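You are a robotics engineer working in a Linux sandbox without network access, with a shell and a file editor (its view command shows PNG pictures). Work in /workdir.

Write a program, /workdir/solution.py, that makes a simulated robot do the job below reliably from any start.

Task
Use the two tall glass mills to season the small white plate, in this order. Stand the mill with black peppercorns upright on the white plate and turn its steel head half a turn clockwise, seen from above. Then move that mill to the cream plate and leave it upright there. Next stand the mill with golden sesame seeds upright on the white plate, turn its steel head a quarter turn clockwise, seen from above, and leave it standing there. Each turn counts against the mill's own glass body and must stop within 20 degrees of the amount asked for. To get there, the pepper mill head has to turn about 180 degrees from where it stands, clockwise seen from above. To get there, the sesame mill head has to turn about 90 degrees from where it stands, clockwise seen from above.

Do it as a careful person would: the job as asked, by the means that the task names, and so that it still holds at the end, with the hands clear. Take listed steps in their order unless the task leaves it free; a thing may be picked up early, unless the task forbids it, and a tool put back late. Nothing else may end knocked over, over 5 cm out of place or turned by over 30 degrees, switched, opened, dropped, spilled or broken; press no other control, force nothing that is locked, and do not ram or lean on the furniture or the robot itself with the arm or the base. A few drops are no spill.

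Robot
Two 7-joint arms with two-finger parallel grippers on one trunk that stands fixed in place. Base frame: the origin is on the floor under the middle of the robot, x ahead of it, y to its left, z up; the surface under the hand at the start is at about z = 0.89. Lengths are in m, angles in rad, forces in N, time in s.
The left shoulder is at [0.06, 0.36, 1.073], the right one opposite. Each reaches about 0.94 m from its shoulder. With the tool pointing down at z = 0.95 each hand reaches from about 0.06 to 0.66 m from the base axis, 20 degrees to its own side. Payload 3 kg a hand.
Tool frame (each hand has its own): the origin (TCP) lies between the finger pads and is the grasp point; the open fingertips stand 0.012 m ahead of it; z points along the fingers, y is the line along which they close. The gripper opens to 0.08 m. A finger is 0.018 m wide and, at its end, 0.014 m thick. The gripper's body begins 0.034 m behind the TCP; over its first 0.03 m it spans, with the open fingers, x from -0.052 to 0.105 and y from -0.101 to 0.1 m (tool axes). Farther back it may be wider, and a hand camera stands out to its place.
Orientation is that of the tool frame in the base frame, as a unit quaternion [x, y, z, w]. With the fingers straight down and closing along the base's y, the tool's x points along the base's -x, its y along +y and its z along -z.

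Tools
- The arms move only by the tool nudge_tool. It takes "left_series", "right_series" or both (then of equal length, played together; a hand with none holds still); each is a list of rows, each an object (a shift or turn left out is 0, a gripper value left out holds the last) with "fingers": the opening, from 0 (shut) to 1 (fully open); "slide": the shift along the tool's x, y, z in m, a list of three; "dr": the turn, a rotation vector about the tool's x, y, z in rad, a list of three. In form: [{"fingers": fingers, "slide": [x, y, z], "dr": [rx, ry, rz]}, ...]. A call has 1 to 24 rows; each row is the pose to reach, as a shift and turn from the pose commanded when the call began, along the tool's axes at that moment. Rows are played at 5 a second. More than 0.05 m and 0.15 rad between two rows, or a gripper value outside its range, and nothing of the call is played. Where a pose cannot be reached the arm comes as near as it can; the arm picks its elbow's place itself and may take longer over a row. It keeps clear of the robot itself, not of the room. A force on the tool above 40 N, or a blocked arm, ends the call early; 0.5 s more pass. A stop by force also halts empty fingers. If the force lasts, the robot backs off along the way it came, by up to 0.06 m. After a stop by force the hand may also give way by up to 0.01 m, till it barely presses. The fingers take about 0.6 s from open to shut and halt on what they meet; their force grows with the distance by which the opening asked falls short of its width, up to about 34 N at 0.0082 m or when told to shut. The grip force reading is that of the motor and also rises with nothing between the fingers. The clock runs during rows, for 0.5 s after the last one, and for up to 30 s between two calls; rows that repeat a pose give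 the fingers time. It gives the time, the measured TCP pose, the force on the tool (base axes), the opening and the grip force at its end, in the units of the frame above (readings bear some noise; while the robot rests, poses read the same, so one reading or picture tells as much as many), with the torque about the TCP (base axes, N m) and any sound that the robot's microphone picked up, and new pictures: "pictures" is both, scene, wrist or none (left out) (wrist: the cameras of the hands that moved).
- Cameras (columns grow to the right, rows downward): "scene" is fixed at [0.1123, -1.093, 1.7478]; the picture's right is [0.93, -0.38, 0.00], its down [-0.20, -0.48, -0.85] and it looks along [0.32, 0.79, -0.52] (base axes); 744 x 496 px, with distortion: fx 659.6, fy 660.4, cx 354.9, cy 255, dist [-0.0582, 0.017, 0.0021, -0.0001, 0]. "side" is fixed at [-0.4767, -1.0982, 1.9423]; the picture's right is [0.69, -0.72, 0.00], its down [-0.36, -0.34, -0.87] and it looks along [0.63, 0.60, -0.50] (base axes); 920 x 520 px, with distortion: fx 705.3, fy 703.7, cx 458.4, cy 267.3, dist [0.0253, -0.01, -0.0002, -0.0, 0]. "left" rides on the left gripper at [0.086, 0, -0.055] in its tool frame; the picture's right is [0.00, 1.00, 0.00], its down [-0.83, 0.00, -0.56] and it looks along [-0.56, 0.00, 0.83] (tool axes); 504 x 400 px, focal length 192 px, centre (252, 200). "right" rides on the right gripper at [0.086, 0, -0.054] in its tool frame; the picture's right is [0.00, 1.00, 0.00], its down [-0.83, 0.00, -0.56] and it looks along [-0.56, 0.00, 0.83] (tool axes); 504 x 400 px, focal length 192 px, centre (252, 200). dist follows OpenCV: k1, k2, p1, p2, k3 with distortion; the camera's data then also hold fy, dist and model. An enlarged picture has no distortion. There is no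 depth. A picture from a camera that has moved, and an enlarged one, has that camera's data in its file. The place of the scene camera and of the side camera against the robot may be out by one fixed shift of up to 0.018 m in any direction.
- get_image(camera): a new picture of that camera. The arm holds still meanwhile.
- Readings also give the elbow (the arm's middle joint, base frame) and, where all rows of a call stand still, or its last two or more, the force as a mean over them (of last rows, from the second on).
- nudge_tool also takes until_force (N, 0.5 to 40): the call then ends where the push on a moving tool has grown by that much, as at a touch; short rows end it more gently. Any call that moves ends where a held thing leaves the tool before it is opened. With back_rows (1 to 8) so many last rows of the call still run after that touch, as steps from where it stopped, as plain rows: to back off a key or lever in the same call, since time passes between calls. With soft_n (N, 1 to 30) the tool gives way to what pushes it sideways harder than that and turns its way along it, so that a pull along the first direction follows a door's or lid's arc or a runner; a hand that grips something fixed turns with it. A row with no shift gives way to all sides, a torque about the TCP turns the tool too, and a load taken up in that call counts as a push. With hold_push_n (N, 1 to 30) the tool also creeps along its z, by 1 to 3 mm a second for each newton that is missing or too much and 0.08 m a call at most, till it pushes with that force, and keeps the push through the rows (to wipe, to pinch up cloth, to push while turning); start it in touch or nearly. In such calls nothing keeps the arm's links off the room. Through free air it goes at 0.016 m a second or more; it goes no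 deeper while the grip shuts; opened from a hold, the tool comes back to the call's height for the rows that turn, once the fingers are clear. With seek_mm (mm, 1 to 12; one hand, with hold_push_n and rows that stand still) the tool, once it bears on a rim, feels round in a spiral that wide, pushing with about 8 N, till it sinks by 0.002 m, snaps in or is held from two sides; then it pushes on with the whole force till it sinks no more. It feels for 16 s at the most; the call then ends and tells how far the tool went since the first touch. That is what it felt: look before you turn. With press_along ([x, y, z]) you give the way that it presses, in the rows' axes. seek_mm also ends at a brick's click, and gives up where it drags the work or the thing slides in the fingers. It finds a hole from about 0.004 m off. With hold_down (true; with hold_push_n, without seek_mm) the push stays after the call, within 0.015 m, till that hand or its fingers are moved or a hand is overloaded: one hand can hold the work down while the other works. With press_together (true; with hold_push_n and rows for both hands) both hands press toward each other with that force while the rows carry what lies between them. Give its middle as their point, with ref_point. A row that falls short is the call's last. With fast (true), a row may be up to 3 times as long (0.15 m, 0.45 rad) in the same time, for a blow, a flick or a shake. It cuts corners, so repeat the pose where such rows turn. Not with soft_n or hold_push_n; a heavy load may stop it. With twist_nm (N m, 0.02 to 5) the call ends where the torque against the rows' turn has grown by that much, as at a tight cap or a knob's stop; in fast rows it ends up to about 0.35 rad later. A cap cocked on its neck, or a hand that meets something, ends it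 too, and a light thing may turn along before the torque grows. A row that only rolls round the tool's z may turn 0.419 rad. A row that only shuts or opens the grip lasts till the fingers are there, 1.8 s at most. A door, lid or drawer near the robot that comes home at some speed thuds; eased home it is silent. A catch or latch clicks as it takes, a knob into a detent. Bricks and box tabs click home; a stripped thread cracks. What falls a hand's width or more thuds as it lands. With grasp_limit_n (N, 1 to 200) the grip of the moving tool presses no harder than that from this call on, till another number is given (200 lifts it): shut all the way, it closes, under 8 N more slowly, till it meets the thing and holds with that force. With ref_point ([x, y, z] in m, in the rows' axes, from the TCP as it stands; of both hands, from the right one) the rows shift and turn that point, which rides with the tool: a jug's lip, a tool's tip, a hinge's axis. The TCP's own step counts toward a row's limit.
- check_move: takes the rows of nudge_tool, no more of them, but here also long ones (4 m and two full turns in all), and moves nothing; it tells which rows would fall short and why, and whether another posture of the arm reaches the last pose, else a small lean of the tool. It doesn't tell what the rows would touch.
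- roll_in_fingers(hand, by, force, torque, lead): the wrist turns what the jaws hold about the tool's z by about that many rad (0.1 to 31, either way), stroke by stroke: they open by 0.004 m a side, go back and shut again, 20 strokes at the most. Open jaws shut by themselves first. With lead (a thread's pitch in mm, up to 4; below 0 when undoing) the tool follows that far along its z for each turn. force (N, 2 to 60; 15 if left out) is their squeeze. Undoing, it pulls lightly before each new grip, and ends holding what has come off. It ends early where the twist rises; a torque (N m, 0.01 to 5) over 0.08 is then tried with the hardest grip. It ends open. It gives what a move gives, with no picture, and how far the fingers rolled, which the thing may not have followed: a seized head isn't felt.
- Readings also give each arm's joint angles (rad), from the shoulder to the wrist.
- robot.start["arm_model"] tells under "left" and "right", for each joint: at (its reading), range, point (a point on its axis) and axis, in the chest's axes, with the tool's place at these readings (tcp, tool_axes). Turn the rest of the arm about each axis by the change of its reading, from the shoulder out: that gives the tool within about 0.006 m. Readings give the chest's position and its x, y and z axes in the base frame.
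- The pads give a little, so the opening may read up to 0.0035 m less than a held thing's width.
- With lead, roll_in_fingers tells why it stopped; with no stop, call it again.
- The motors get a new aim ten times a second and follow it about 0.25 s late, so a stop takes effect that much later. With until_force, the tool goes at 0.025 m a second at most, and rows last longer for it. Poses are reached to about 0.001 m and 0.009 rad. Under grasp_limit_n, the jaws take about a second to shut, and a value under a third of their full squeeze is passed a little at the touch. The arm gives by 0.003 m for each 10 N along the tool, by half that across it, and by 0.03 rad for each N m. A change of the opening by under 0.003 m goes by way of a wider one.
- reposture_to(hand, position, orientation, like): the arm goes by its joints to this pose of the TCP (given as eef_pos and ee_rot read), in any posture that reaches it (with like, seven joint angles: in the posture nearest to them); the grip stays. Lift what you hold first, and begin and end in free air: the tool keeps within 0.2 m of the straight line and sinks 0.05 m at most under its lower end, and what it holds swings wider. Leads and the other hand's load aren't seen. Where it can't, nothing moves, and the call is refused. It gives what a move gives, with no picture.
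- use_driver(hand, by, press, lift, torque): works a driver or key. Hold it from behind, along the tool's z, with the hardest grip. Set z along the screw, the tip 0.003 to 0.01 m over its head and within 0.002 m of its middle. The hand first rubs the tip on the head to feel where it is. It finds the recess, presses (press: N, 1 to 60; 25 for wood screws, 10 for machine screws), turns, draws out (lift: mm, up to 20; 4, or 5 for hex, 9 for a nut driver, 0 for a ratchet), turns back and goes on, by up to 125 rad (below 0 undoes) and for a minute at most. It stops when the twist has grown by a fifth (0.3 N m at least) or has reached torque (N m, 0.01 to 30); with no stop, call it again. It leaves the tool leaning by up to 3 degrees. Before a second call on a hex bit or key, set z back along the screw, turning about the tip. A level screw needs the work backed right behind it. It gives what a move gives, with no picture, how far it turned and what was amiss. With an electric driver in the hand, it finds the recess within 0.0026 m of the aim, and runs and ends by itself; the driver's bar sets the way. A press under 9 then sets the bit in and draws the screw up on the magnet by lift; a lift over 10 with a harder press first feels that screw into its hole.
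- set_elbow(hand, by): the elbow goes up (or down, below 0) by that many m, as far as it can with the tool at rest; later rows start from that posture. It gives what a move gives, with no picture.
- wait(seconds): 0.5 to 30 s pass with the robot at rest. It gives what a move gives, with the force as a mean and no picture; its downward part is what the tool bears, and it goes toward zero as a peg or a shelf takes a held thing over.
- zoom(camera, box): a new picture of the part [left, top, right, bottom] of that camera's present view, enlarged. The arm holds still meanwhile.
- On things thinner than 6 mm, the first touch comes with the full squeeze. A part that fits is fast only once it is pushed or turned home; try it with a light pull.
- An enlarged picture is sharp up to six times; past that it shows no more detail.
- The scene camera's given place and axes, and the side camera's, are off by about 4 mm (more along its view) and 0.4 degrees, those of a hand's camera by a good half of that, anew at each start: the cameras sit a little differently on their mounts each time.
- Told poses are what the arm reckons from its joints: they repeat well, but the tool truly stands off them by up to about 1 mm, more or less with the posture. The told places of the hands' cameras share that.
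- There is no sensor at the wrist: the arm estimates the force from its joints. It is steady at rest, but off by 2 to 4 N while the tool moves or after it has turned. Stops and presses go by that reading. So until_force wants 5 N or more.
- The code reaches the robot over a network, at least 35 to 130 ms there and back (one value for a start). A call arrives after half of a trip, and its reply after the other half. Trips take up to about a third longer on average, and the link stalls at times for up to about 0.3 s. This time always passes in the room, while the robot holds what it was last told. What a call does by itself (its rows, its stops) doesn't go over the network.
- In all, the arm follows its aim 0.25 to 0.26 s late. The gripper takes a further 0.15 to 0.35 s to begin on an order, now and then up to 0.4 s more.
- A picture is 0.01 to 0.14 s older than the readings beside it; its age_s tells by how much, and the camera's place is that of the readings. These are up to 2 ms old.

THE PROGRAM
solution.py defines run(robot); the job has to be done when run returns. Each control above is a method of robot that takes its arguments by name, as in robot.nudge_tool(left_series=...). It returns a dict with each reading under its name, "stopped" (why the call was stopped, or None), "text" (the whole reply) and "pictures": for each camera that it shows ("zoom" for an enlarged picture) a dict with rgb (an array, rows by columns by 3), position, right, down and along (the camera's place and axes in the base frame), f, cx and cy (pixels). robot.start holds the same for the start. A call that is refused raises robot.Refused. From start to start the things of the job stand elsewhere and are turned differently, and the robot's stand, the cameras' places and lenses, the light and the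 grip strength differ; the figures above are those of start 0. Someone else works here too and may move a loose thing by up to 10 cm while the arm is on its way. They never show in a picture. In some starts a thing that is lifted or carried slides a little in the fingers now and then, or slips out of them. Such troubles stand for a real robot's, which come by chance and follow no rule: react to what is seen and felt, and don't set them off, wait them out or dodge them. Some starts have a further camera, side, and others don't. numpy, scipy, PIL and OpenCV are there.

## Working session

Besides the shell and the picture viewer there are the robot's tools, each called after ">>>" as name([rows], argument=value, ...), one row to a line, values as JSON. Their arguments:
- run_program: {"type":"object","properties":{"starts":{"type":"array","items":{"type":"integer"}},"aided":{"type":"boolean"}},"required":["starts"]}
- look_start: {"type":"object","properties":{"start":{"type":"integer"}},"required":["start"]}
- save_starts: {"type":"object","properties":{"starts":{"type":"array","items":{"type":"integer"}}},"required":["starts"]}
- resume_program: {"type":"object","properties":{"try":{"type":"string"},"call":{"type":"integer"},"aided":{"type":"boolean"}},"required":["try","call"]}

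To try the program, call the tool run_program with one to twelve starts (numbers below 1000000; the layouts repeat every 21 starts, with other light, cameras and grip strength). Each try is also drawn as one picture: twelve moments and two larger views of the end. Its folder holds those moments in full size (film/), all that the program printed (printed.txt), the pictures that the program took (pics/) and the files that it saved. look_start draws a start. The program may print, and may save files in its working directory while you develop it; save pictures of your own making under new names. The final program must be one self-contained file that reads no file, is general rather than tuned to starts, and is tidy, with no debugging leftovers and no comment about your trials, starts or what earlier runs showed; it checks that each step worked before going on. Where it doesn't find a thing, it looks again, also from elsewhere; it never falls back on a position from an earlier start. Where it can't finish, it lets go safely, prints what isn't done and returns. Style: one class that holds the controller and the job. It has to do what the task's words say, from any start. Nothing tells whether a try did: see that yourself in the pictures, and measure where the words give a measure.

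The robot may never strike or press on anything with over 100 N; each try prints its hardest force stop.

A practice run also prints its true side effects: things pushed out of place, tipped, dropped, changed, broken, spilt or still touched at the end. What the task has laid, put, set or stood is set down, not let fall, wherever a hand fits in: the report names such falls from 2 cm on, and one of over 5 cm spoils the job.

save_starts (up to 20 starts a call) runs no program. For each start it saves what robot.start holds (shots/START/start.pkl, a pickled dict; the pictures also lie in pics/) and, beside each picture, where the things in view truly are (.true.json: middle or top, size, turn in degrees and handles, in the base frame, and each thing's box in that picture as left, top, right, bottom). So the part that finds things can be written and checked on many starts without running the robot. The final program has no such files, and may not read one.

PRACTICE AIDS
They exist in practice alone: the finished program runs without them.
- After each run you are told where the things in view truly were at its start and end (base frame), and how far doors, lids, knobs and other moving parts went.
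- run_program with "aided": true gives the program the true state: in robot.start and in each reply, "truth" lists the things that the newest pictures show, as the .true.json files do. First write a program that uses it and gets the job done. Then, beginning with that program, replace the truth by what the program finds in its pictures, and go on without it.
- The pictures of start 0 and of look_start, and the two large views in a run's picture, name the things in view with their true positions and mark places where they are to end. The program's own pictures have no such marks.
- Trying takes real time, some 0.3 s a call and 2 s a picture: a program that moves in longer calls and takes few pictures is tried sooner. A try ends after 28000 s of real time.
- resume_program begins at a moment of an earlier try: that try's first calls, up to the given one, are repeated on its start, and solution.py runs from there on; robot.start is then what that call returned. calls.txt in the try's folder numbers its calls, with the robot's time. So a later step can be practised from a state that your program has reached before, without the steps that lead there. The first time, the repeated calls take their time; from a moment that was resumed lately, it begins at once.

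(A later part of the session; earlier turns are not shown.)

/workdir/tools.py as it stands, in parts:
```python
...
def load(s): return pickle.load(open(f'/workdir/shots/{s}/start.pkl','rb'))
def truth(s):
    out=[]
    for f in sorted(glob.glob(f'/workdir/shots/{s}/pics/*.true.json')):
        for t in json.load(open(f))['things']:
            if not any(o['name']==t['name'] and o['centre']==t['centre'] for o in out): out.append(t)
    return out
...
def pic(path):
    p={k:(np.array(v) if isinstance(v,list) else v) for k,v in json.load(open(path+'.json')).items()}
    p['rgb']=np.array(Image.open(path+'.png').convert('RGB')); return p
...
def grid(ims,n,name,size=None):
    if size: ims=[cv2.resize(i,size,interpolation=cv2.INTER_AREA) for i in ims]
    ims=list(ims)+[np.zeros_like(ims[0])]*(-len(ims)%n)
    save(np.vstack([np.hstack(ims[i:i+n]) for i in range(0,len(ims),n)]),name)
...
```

```bash
cd /workdir && cat base.py exp.py o1.txt o2.txt; ls runs/*/pics | head -150; ls v
```

```text
import numpy as np, pickle
from scipy.spatial.transform import Rotation as Rot
LOG=open('log.txt','w')
def log(*a): print(*a,file=LOG,flush=True)
np.set_printoptions(precision=4,suppress=True,linewidth=200)
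def proj(p, X):
    d=np.asarray(X)-p['position']; z=d@p['along']
    return p['cx']+p['f']*(d@p['right'])/z, p['cy']+p['f']*(d@p['down'])/z, z
def ori(yaw,pitch,up=False):
    y,p=np.radians([yaw,pitch]); z=np.array([np.cos(y)*np.cos(p),np.sin(y)*np.cos(p),-np.sin(p)]); Y=np.array([-np.sin(y),np.cos(y),0])*(-1 if up else 1)
    return np.c_[np.cross(Y,z),Y,z]
class B:
    def __init__(s,robot):
        s.robot=robot; s.r=robot.start; s.cmd={}; s.sync()
    def pose(s,h): return np.array(s.r[h+'_eef_pos']),Rot.from_quat(s.r[h+'_ee_rot']).as_matrix()
    def sync(s):
        for h in('left','right'): s.cmd[h]=s.pose(h)
    def rep(s,h,tag=''):
        r=s.r; log(tag,h,r['time'],r['stopped'],r[h+'_eef_pos'],'F',r[h+'_contact_force'],'M',r[h+'_moment'],'w',r[h+'_width'],r[h+'_grasp_force'],'q',r[h+'_joint angles'],[ (k,r[k]) for k in r if not k.startswith(('left_','right_','chest','truth','pict','text','time','stopped','left joints','right joints'))])
    def go(s,h,p=None,R=None,f=None,step=0.03,ang=0.12,**kw):
        p0,R0=s.cmd[h]; p=p0 if p is None else np.array(p,float); R=R0 if R is None else R
        w=Rot.from_matrix(R0.T@R).as_rotvec(); n=int(max(1,np.ceil(np.linalg.norm(p-p0)/step),np.ceil(np.linalg.norm(w)/ang)))
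        path=[(p0+(p-p0)*k/n,R0@Rot.from_rotvec(w*k/n).as_matrix()) for k in range(1,n+1)]
        for i in range(0,n,24):
            a,A=s.cmd[h]; rows=[]
            for b,Bm in path[i:i+24]:
                row={'slide':(A.T@(b-a)).tolist(),'dr':Rot.from_matrix(A.T@Bm).as_rotvec().tolist()}
                if f is not None: row['fingers']=f
                rows.append(row)
            s.r=s.robot.nudge_tool(**{h+'_series':rows},**kw); s.cmd[h]=(b,Bm); s.rep(h,'go')
            if s.r['stopped'] or np.linalg.norm(s.pose(h)[0]-b)>0.004: s.sync(); return False
        return True
    def repo(s,h,p,R,like=None):
        kw={} if like is None else {'like':[float(x) for x in like]}
        try: s.r=s.robot.reposture_to(hand=h,position=[float(x) for x in p],orientation=Rot.from_matrix(R).as_quat().tolist(),**kw)
        except s.robot.Refused as e: log('refused',e); return False
        s.rep(h,'repo'); s.sync(); return True
    def check(s,h,p,R):
        a,A=s.cmd[h]
        return s.robot.check_move(**{h+'_series':[{'slide':(A.T@(np.array(p)-a)).tolist(),'dr':Rot.from_matrix(A.T@R).as_rotvec().tolist()}]})['text']
    def zoom(s,cam,X,size):
        p=s.robot.start['pictures'][cam]; u,v,z=proj(p,X); h=p['f']*size/z; H,W=p['rgb'].shape[:2]
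        return s.robot.zoom(camera=cam,box=[max(0,int(u-h)),max(0,int(v-h)),min(W,int(u+h)),min(H,int(v+h))])
    def tr(s,name): return [t for t in s.r['truth'] if t['name']==name]
def st(b,tag):
    log('  >>',tag,[(t['centre'],t.get('yaw'),t.get('tilt'),t.get('now'),t.get('foot_top_z')) for t in b.r['truth'] if 'pepper mill' in t['name'] or (t['name']=='side plate' and t['size'][0]<0.19)])
def run(robot):
    b=B(robot); h='right'; Z=np.array([0,0,1.]); R=ori(0,3,True)
    b.go('left',[0.35,0.3,1.3])
    a=Arm(robot.start,h); P=np.array([0.5,-0.1,1.12]); q,e=ik(a,[0,-0.3,0.3,2.5,-2.6,0,-0.5],P,R); b.repo(h,P,R,q)
    robot.get_image(camera=h)
    m=np.array([0.705,-0.038,0.89]); w=np.array([0.468,-0.128,0.89])
    b.go(h,m+[-0.12,0,0.105],pictures='wrist'); st(b,'pre'); m[:2]=b.tr('pepper mill')[0]['centre'][:2]
    b.go(h,m+[-0.05,0,0.105],pictures='wrist'); st(b,'pre'); m[:2]=b.tr('pepper mill')[0]['centre'][:2]
    b.go(h,m+[0,0,0.105],pictures='wrist'); st(b,'at')
    if np.linalg.norm(m[:2]-b.tr('pepper mill')[0]['centre'][:2])>0.01: return
    for z in (0.075,0.09,0.131,0.112,0.102):
        b.go(h,m+Z*z); b.go(h,f=0,pictures='wrist' if z==0.102 else 'none'); st(b,'grip%g'%z)
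        if z!=0.102: b.go(h,f=1)
    b.go(h,m+Z*(z+0.03),step=0.01); ok=b.go(h,w+Z*(z+0.03),step=0.02,pictures='both'); st(b,'over')
    if not ok: return
    b.go(h,w+Z*(z+0.005),step=0.004,until_force=6,pictures='both'); st(b,'down')
    h='left'; a=Arm(robot.start,h); P=w+Z*0.26; R=ori(-135,90); q,e=ik(a,b.r[h+'_joint angles'],P,R); log(q,e)
    b.go(h,P,R,pictures='both'); log(b.check(h,w+Z*0.182,R))
    b.go(h,w+Z*0.182,step=0.015); b.go(h,f=0); st(b,'head')
    for y in (-180,-225,-250,-270,-90): log(y,b.check(h,w+Z*0.182,ori(y,90)))
    b.go(h,R=ori(-225,90),ang=0.1,pictures='both'); st(b,'turned')
    b.go(h,f=1); b.go(h,P); st(b,'end')
0 pep l y18 p0 h0.110 o0.080 c1.00 ->y18 c1.00  1s | span90 p90 c1.00 | on c1.00
0 ses l y4 p0 h0.110 o0.080 c1.00 ->y9 c1.00  1s | span90 p90 c1.00
1 pep r y-1 p0 h0.110 o0.080 c1.00 ->y-1 c1.00  1s | span90 p90 c1.00 | on c1.00
1 ses l y12 p0 h0.110 o0.080 c0.46 ->y44 c0.46 skim 1s | None HOLD r y20 p0 h0.098 o0.080 c1.00 span90 p90 c1.00 3s
2 pep r y-5 p0 h0.110 o0.080 c1.00 ->y-5 c1.00  1s | span90 p90 c1.00 | on c1.00
2 ses l y-15 p4 h0.098 o0.080 c1.00 ->y1 c0.99 skim 1s | span90 p90 c1.00
3 pep l y22 p0 h0.110 o0.080 c1.00 ->y22 c1.00  1s | span90 p90 c1.00 | on c1.00
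3 ses l y16 p0 h0.098 o0.080 c1.00 ->y20 c1.00 skim 1s | span90 p90 c1.00
4 pep r y-5 p0 h0.110 o0.080 c1.00 ->y-5 c1.00  1s | span90 p90 c1.00 | on c1.00
4 ses r y-3 p0 h0.110 o0.080 c0.50 ->y-15 c0.45  2s | span90 p90 c1.00
5 pep r y-4 p0 h0.110 o0.080 c1.00 ->y-4 c1.00  1s | span90 p90 c1.00 | on c1.00
5 ses l y-2 p8 h0.098 o0.080 c0.57 ->y35 c0.57 skim 2s | span45 p90 c1.00
6 pep r y-12 p0 h0.110 o0.080 c1.00 ->y-12 c0.98  1s | span90 p90 c1.00 | on c1.00
6 ses l y15 p0 h0.110 o0.080 c1.00 ->y20 c1.00  1s | span90 p90 c1.00
7 pep l y-1 p0 h0.110 o0.080 c1.00 ->y1 c1.00  1s | span90 p90 c1.00 | on c1.00
7 ses l y-11 p0 h0.098 o0.080 c1.00 ->y-8 c1.00 skim 1s | span90 p90 c1.00
8 pep NONE
8 ses l y-8 p4 h0.110 o0.080 c1.00 ->y38 c1.00  1s | None HOLD r y14 p0 h0.098 o0.080 c1.00 span90 p90 c1.00 2s
9 pep r y-5 p0 h0.110 o0.080 c1.00 ->y-5 c1.00  1s | span90 p90 c1.00 | on c1.00
9 ses l y-4 p0 h0.098 o0.080 c0.94 ->y-4 c0.94 skim 1s | span90 p90 c1.00
10 pep l y-7 p8 h0.128 o0.054 c0.55 ->y-7 c0.55 skim 2s | span30 p90 c1.00 HOLD r y-7 p0 h0.098 o0.080 c1.00 span90 p90 c1.00 3s | on c1.00
10 ses l y-5 p4 h0.098 o0.080 c0.45 ->y6 c0.45 skim 2s | span90 p90 c1.00
11 pep r y-1 p4 h0.110 o0.080 c1.00 ->y26 c1.00  1s | span45 p90 c1.00 | on c1.00
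11 ses r y-16 p0 h0.110 o0.080 c1.00 ->y16 c1.00 skim 1s | span90 p90 c1.00
12 pep r y-30 p0 h0.110 o0.080 c0.99 ->y-3 c0.99 skim 1s | span90 p90 c1.00 | on c1.00
12 ses r y-12 p0 h0.110 o0.080 c1.00 ->y-12 c1.00  1s | span90 p90 c1.00
13 pep r y-10 p0 h0.110 o0.080 c1.00 ->y-10 c1.00  1s | span45 p90 c1.00 | on c1.00
13 ses r y-12 p0 h0.110 o0.080 c1.00 ->y-12 c1.00  1s | span45 p90 c1.00
14 pep r y-12 p0 h0.110 o0.080 c1.00 ->y-12 c1.00  1s | span90 p90 c1.00 | on c1.00
14 ses r y-20 p0 h0.110 o0.080 c1.00 ->y-20 c1.00  1s | span90 p90 c1.00
15 pep r y-5 p0 h0.110 o0.080 c1.00 ->y-5 c1.00  1s | span90 p90 c1.00 | on c1.00
15 ses l y5 p4 h0.098 o0.066 c0.53 ->y26 c0.53 skim 1s | span90 p90 c1.00
16 pep r y-16 p4 h0.110 o0.080 c1.00 ->y-3 c1.00  1s | span45 p90 c1.00 | on c1.00
16 ses r y-12 p0 h0.110 o0.080 c1.00 ->y-12 c1.00  1s | span90 p90 c1.00
17 pep r y-5 p0 h0.110 o0.080 c1.00 ->y-5 c1.00  1s | span90 p90 c1.00 | on c1.00
17 ses r y-27 p0 h0.110 o0.080 c1.00 ->y-27 c1.00  1s | span45 p90 c1.00
18 pep l y-6 p4 h0.128 o0.054 c0.48 ->y-6 c0.48 skim 1s | None HOLD l y21 p0 h0.098 o0.080 c1.00 span15 p60 c0.30 1s | on c1.00
18 ses l y-6 p0 h0.110 o0.066 c0.44 ->y-6 c0.43  2s | None HOLD r y7 p4 h0.068 o0.080 c1.00 span15 p45 c0.96 1s
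19 pep r y-5 p0 h0.110 o0.080 c1.00 ->y-5 c1.00  1s | span45 p90 c0.81 | on c1.00
19 ses l y-7 p0 h0.110 o0.080 c1.00 ->y14 c1.00  1s | span22 p90 c1.00 HOLD r y-1 p0 h0.098 o0.080 c1.00 span45 p90 c1.00 1s
20 pep r y-5 p0 h0.110 o0.080 c1.00 ->y-5 c1.00  1s | span90 p90 c1.00 | on c1.00
20 ses r y-27 p0 h0.110 o0.080 c1.00 ->y-9 c1.00 skim 1s | span90 p90 c1.00
runs/003_start5/pics:
000_left.json
000_left.png
000_right.json
000_right.png
000_scene.json
000_scene.png
000_side.json
000_side.png
001_zoom.json
001_zoom.png
002_zoom.json
002_zoom.png
003_zoom.json
003_zoom.png

runs/004_start5/pics:
000_left.json
000_left.png
000_right.json
000_right.png
000_scene.json
000_scene.png
000_side.json
000_side.png
003_zoom.json
003_zoom.png
006_zoom.json
006_zoom.png
008_zoom.json
008_zoom.png

runs/005_start7/pics:
000_left.json
000_left.png
000_right.json
000_right.png
000_scene.json
000_scene.png
000_side.json
000_side.png
011_scene.json
011_scene.png
028_right.json
028_right.png
028_scene.json
028_scene.png

runs/006_start7/pics:
012_scene.json
012_scene.png
019_scene.json
019_scene.png
032_right.json
032_right.png
032_scene.json
032_scene.png

runs/007_start3/pics:
000_left.json
000_left.png
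000_right.json
000_right.png
000_scene.json
000_scene.png
000_side.json
000_side.png
001_zoom.json
001_zoom.png
002_zoom.json
002_zoom.png
003_zoom.json
003_zoom.png
004_zoom.json
004_zoom.png
005_zoom.json
005_zoom.png
006_zoom.json
006_zoom.png
010_scene.json
010_scene.png
011_side.json
011_side.png
031_scene.json
031_scene.png
032_side.json
032_side.png

runs/008_start7/pics:
000_left.json
000_left.png
000_right.json
000_right.png
000_scene.json
000_scene.png
000_side.json
000_side.png
004_right.json
004_right.png
005_right.json
005_right.png
006_right.json
006_right.png
007_right.json
007_right.png
024_right.json
024_right.png
027_right.json
027_right.png
027_scene.json
027_scene.png
028_right.json
028_right.png
028_scene.json
028_scene.png
029_left.json
029_left.png
029_scene.json
029_scene.png
038_left.json
038_left.png
038_scene.json
038_scene.png
g.png
hand.png
m0.png
m1.png
m2.png
mill.png
ov.png
top.png
w.png
```

View /workdir/start0/pics/000_scene.png

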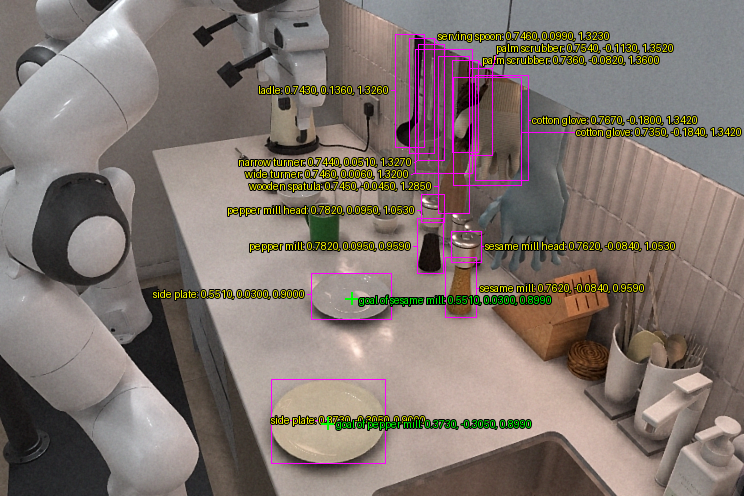

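View /workdir/start0/pics/000_right.png

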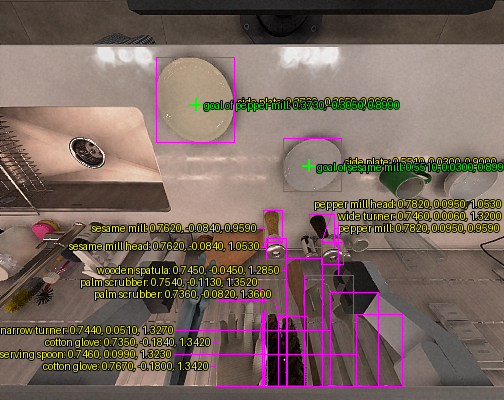

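```bash
cd /workdir && df -h . | tail -1 && cat > /tmp/a.py <<'E'
from tools import *
np.set_printoptions(precision=3,suppress=True,linewidth=200)
A=np.array([np.r_[load(s)['left_eef_pos'],load(s)['right_eef_pos'],load(s)['left_ee_rot']] for s in range(40)])
print(A.min(0)); print(A.max(0))
for n in range(21):
    o={}
    for t in truth(n):
        c=t['centre']
        if t['name'] in('pepper mill','sesame mill'): o[t['name'][:3]]=c[:2]
        if t['name']=='side plate': o['white' if t['size'][0]<0.19 else 'cream']=c[:2]
    print(n,dict(sorted(o.items())))
print([t for t in truth(0) if 'pepper' in t['name']])
print({k:v for k,v in load(0)['pictures']['left'].items() if k!='rgb'})
E
PYTHONPATH=. python /tmp/a.py; cat runs/008_start7/log.txt | cut -c1-330 | tail -32
```

```text
/dev/vda        252G  1.7G   80G   3% /
go right 19.0 None [0.7044, -0.0379, 1.0204] F [3.9, 3.0, -4.4] M [-0.35, -0.38, -0.51] w 0.0798 0.1 q [-0.072, 0.503, 0.696, 2.014, -2.503, 1.073, -0.675] []
go right 20.7 None [0.7043, -0.0376, 1.0206] F [4.8, 2.8, -4.4] M [-0.33, -0.42, -0.44] w 0.0456 20.8 q [-0.07, 0.503, 0.696, 2.014, -2.503, 1.075, -0.675] []
  >> grip0.131 [([0.705, -0.039, 0.959], 26.0, 0, None, [0.89, 1.029]), ([0.468, -0.128, 0.9], -132.0, 0, None, [0.89, 0.91]), ([0.705, -0.039, 1.053], None, None, 0.0, None)]
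go right 21.9 None [0.7043, -0.0376, 1.0205] F [5.0, 2.8, -4.8] M [-0.3, -0.47, -0.44] w 0.0796 0.0 q [-0.07, 0.503, 0.696, 2.014, -2.503, 1.075, -0.675] []
go right 22.6 None [0.7045, -0.0371, 1.0019] F [3.0, 3.0, -4.3] M [-0.35, -0.38, -0.32] w 0.0796 0.1 q [-0.052, 0.539, 0.681, 2.012, -2.527, 1.107, -0.658] []
go right 24.5 None [0.7049, -0.0373, 1.0018] F [2.1, 2.3, -4.3] M [-0.38, -0.38, -0.29] w 0.042 20.7 q [-0.054, 0.539, 0.679, 2.012, -2.527, 1.105, -0.656] []
  >> grip0.112 [([0.705, -0.039, 0.959], 26.0, 0, None, [0.89, 1.029]), ([0.468, -0.128, 0.9], -132.0, 0, None, [0.89, 0.91]), ([0.705, -0.039, 1.053], None, None, 0.0, None)]
go right 25.7 None [0.7049, -0.0373, 1.0018] F [1.6, 2.5, -4.9] M [-0.4, -0.46, -0.31] w 0.08 0.1 q [-0.054, 0.539, 0.679, 2.012, -2.527, 1.105, -0.656] []
go right 26.5 None [0.7052, -0.0374, 0.9918] F [2.9, 3.0, -3.3] M [-0.36, -0.27, -0.28] w 0.08 0.0 q [-0.044, 0.559, 0.67, 2.011, -2.541, 1.121, -0.648] []
go right 28.4 None [0.7052, -0.0373, 0.9917] F [3.0, 2.5, -4.6] M [-0.37, -0.37, -0.25] w 0.0422 21.0 q [-0.044, 0.559, 0.67, 2.011, -2.539, 1.121, -0.648] []
  >> grip0.102 [([0.705, -0.039, 0.959], 26.0, 0, None, [0.89, 1.029]), ([0.468, -0.128, 0.9], -132.0, 0, None, [0.89, 0.91]), ([0.705, -0.039, 1.053], None, None, 0.0, None)]
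go right 29.7 None [0.7049, -0.0373, 1.021] F [3.1, 1.6, -7.1] M [-0.33, -0.34, -0.27] w 0.0422 21.1 q [-0.082, 0.506, 0.71, 2.012, -2.505, 1.077, -0.681] []
go right 32.9 None [0.4689, -0.1281, 1.0215] F [2.3, 2.4, -6.8] M [-0.37, -0.29, -0.28] w 0.0422 21.1 q [-0.059, -0.293, 0.836, 2.78, -2.229, 0.984, -0.281] []
  >> over [([0.469, -0.129, 0.986], 26.0, 0, None, [0.917, 1.056]), ([0.468, -0.128, 0.9], -132.0, 0, None, [0.89, 0.91]), ([0.469, -0.129, 1.08], None, None, 0.0, None)]
go right 35.2 stopped in row 7 (right hand): the force on the tool changed by as much as was asked; the commanded pose now lies on the row's line, as far along as the tool got [0.4682, -0.1281, 1.0012] F [1.3, -0.2, -0.6] M [-0.08, -0.11, -0.03] w 0.0422 20.9 q [-0.073, -0.201, 0.864, 2.786, -2.246, 1.08, -0.267] []
  >> down [([0.468, -0.129, 0.966], 26.0, 0, None, [0.896, 1.035]), ([0.468, -0.128, 0.9], -132.0, 0, None, [0.89, 0.91]), ([0.468, -0.129, 1.059], None, None, 0.0, None)]
[ 0.7132  0.2439  0.1854  1.5499 -0.0456  1.3519 -1.4531] 9.354763648439235e-06
go left 39.8 None [0.4678, -0.128, 1.1494] F [2.4, 2.8, 2.7] M [0.07, 0.35, -0.47] w 0.08 0.0 q [0.665, 0.25, 0.243, 1.546, -0.065, 1.356, -1.442] []
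every row is in reach
go left 41.6 None [0.4682, -0.1284, 1.0717] F [3.1, 4.1, 2.6] M [-0.19, 0.24, -0.33] w 0.08 0.0 q [0.656, 0.276, 0.246, 1.71, -0.075, 1.166, -1.429] []
go left 43.3 None [0.4683, -0.1285, 1.0719] F [3.1, 1.9, 3.3] M [-0.02, 0.22, -0.35] w 0.0588 21.1 q [0.656, 0.278, 0.246, 1.709, -0.075, 1.166, -1.429] []
  >> head [([0.468, -0.129, 0.966], 26.0, 0, None, [0.896, 1.035]), ([0.468, -0.128, 0.9], -132.0, 0, None, [0.89, 0.91]), ([0.468, -0.129, 1.059], None, None, 0.0, None)]
-180 every row is in reach
-225 every row is in reach
-250 every row is in reach
-270 every row is in reach
-90 every row is in reach
go left 47.5 None [0.4682, -0.1286, 1.0721] F [4.7, -1.2, 1.2] M [0.1, 0.53, -0.44] w 0.0588 20.8 q [0.49, 0.291, 0.433, 1.712, -0.129, 1.164, -2.972] []
  >> turned [([0.468, -0.128, 0.966], 26.0, 0, None, [0.896, 1.036]), ([0.468, -0.128, 0.9], -132.0, 0, None, [0.89, 0.91]), ([0.468, -0.128, 1.059], None, None, -90.3, None)]
go left 48.5 None [0.4683, -0.1285, 1.072] F [3.9, 2.0, 2.7] M [0.06, 0.49, -0.53] w 0.0798 0.0 q [0.49, 0.291, 0.433, 1.712, -0.129, 1.164, -2.972] []
go left 49.6 None [0.4679, -0.1279, 1.1499] F [3.6, 2.8, 3.3] M [0.04, 0.45, -0.62] w 0.0798 0.0 q [0.485, 0.26, 0.447, 1.555, -0.112, 1.349, -2.986] []
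  >> end [([0.468, -0.129, 0.966], 26.0, 0, None, [0.896, 1.035]), ([0.468, -0.128, 0.9], -132.0, 0, None, [0.89, 0.91]), ([0.468, -0.129, 1.059], None, None, -90.3, None)]Traceback (most recent call last):
  File "/tmp/a.py", line 1, in <module>
    from tools import *
  File "/workdir/tools.py", line 9, in <module>
    import cv2
ModuleNotFoundError: No module named 'cv2'
```

```bash
cd /workdir && python -c "
from tools import *
d='runs/008_start7/pics/'
grid([pic(d+n)['rgb'] for n in ('004_right','005_right','006_right','007_right','028_right','029_left')],3,'g')"
```

```text
(no output)
```

View /workdir/v/g.png

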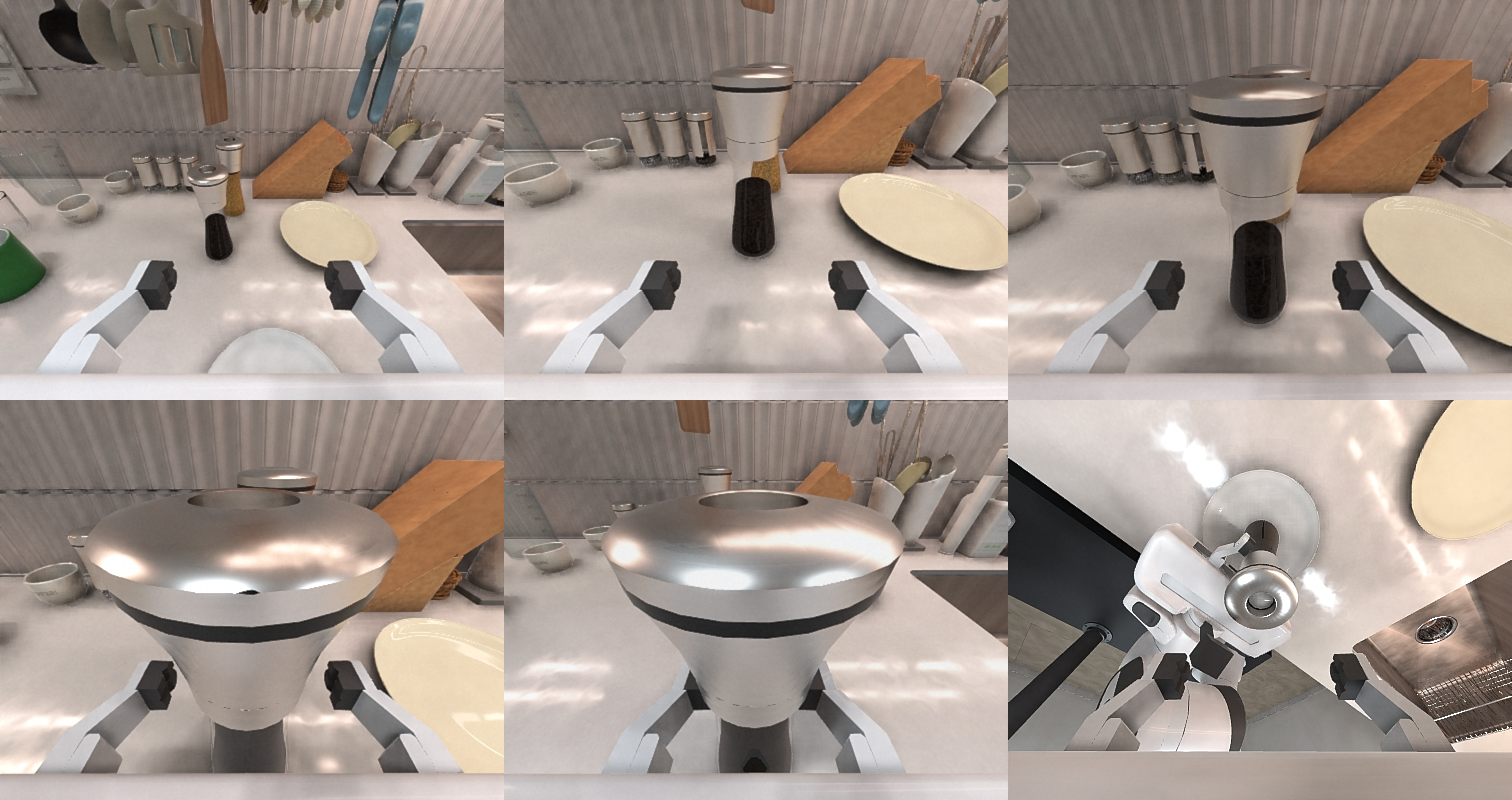

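```bash
cd /workdir && python - < /tmp/a.py
```

```text
[ 0.39   0.075  1.312  0.381 -0.358  1.314 -0.001  1.    -0.001 -0.002]
[ 0.573  0.308  1.415  0.569 -0.097  1.417  0.002  1.     0.001  0.001]
0 {'cream': [0.373, -0.305], 'pep': [0.782, 0.095], 'ses': [0.762, -0.084], 'white': [0.551, 0.03]}
1 {'cream': [0.611, -0.284], 'pep': [0.793, 0.069], 'ses': [0.917, 0.009], 'white': [0.38, 0.16]}
2 {'cream': [0.664, -0.185], 'pep': [0.827, 0.035], 'ses': [0.865, -0.087], 'white': [0.47, 0.125]}
3 {'cream': [0.601, -0.253], 'pep': [0.704, 0.121], 'ses': [0.782, -0.042], 'white': [0.526, 0.02]}
4 {'cream': [0.627, -0.229], 'pep': [0.784, 0.108], 'ses': [0.89, 0.044], 'white': [0.528, 0.078]}
5 {'cream': [0.615, -0.206], 'pep': [0.756, -0.021], 'ses': [0.89, -0.056], 'white': [0.531, 0.125]}
6 {'cream': [0.516, -0.356], 'pep': [0.789, 0.043], 'ses': [0.751, -0.082], 'white': [0.475, 0.099]}
7 {'cream': [0.748, -0.265], 'pep': [0.705, -0.038], 'ses': [0.831, -0.059], 'white': [0.468, -0.128]}
8 {'cream': [0.384, -0.176], 'pep': [0.843, -0.048], 'ses': [0.744, -0.084], 'white': [0.424, 0.088]}
9 {'cream': [0.578, -0.263], 'pep': [0.727, -0.056], 'ses': [0.858, -0.105], 'white': [0.443, 0.015]}
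10 {'cream': [0.622, -0.19], 'pep': [0.89, 0.012], 'ses': [0.89, -0.056], 'white': [0.359, -0.046]}
11 {'cream': [0.638, -0.333], 'pep': [0.792, 0.037], 'ses': [0.799, -0.064], 'white': [0.342, 0.194]}
12 {'cream': [0.552, -0.378], 'pep': [0.791, -0.061], 'ses': [0.736, -0.162], 'white': [0.413, 0.085]}
13 {'cream': [0.59, -0.215], 'pep': [0.846, 0.103], 'ses': [0.825, -0.013], 'white': [0.543, 0.19]}
14 {'cream': [0.468, -0.272], 'pep': [0.737, 0.077], 'ses': [0.793, -0.009], 'white': [0.423, 0.063]}
15 {'cream': [0.593, -0.234], 'pep': [0.783, 0.104], 'ses': [0.897, 0.063], 'white': [0.549, 0.127]}
16 {'cream': [0.395, -0.29], 'pep': [0.782, -0.007], 'ses': [0.769, -0.112], 'white': [0.56, 0.029]}
17 {'cream': [0.362, -0.234], 'pep': [0.75, 0.05], 'ses': [0.79, -0.068], 'white': [0.522, 0.058]}
18 {'cream': [0.436, -0.321], 'pep': [0.89, 0.012], 'ses': [0.89, -0.057], 'white': [0.707, 0.057]}
19 {'cream': [0.414, -0.194], 'pep': [0.802, 0.034], 'ses': [0.769, -0.124], 'white': [0.612, 0.06]}
20 {'cream': [0.677, -0.261], 'pep': [0.8, 0.11], 'ses': [0.801, -0.028], 'white': [0.434, 0.108]}
[{'name': 'pepper mill', 'centre': [0.782, 0.095, 0.959], 'size': [0.061, 0.061, 0.139], 'yaw': 119.0, 'tilt': 0, 'foot_top_z': [0.89, 1.029], 'box': [238, 212, 254, 242]}, {'name': 'pepper mill head', 'centre': [0.782, 0.095, 1.053], 'handles': [[0.782, 0.095, 1.057]], 'moves': 'turns', 'axis': [0.0, 0.0, 1.0], 'pivot': [0.782, 0.095, 1.049], 'now': 0.0, 'shut_open': [0.0, 360.0], 'box': [235, 239, 254, 260]}]
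{'position': array([0.308, 0.117, 1.467]), 'right': array([-0.002,  1.   ,  0.   ]), 'down': array([0.827, 0.001, 0.563]), 'along': array([ 0.563,  0.001, -0.827]), 'f': 191.8, 'cx': 252.0, 'cy': 200.0, 'age_s': 0.038}
```

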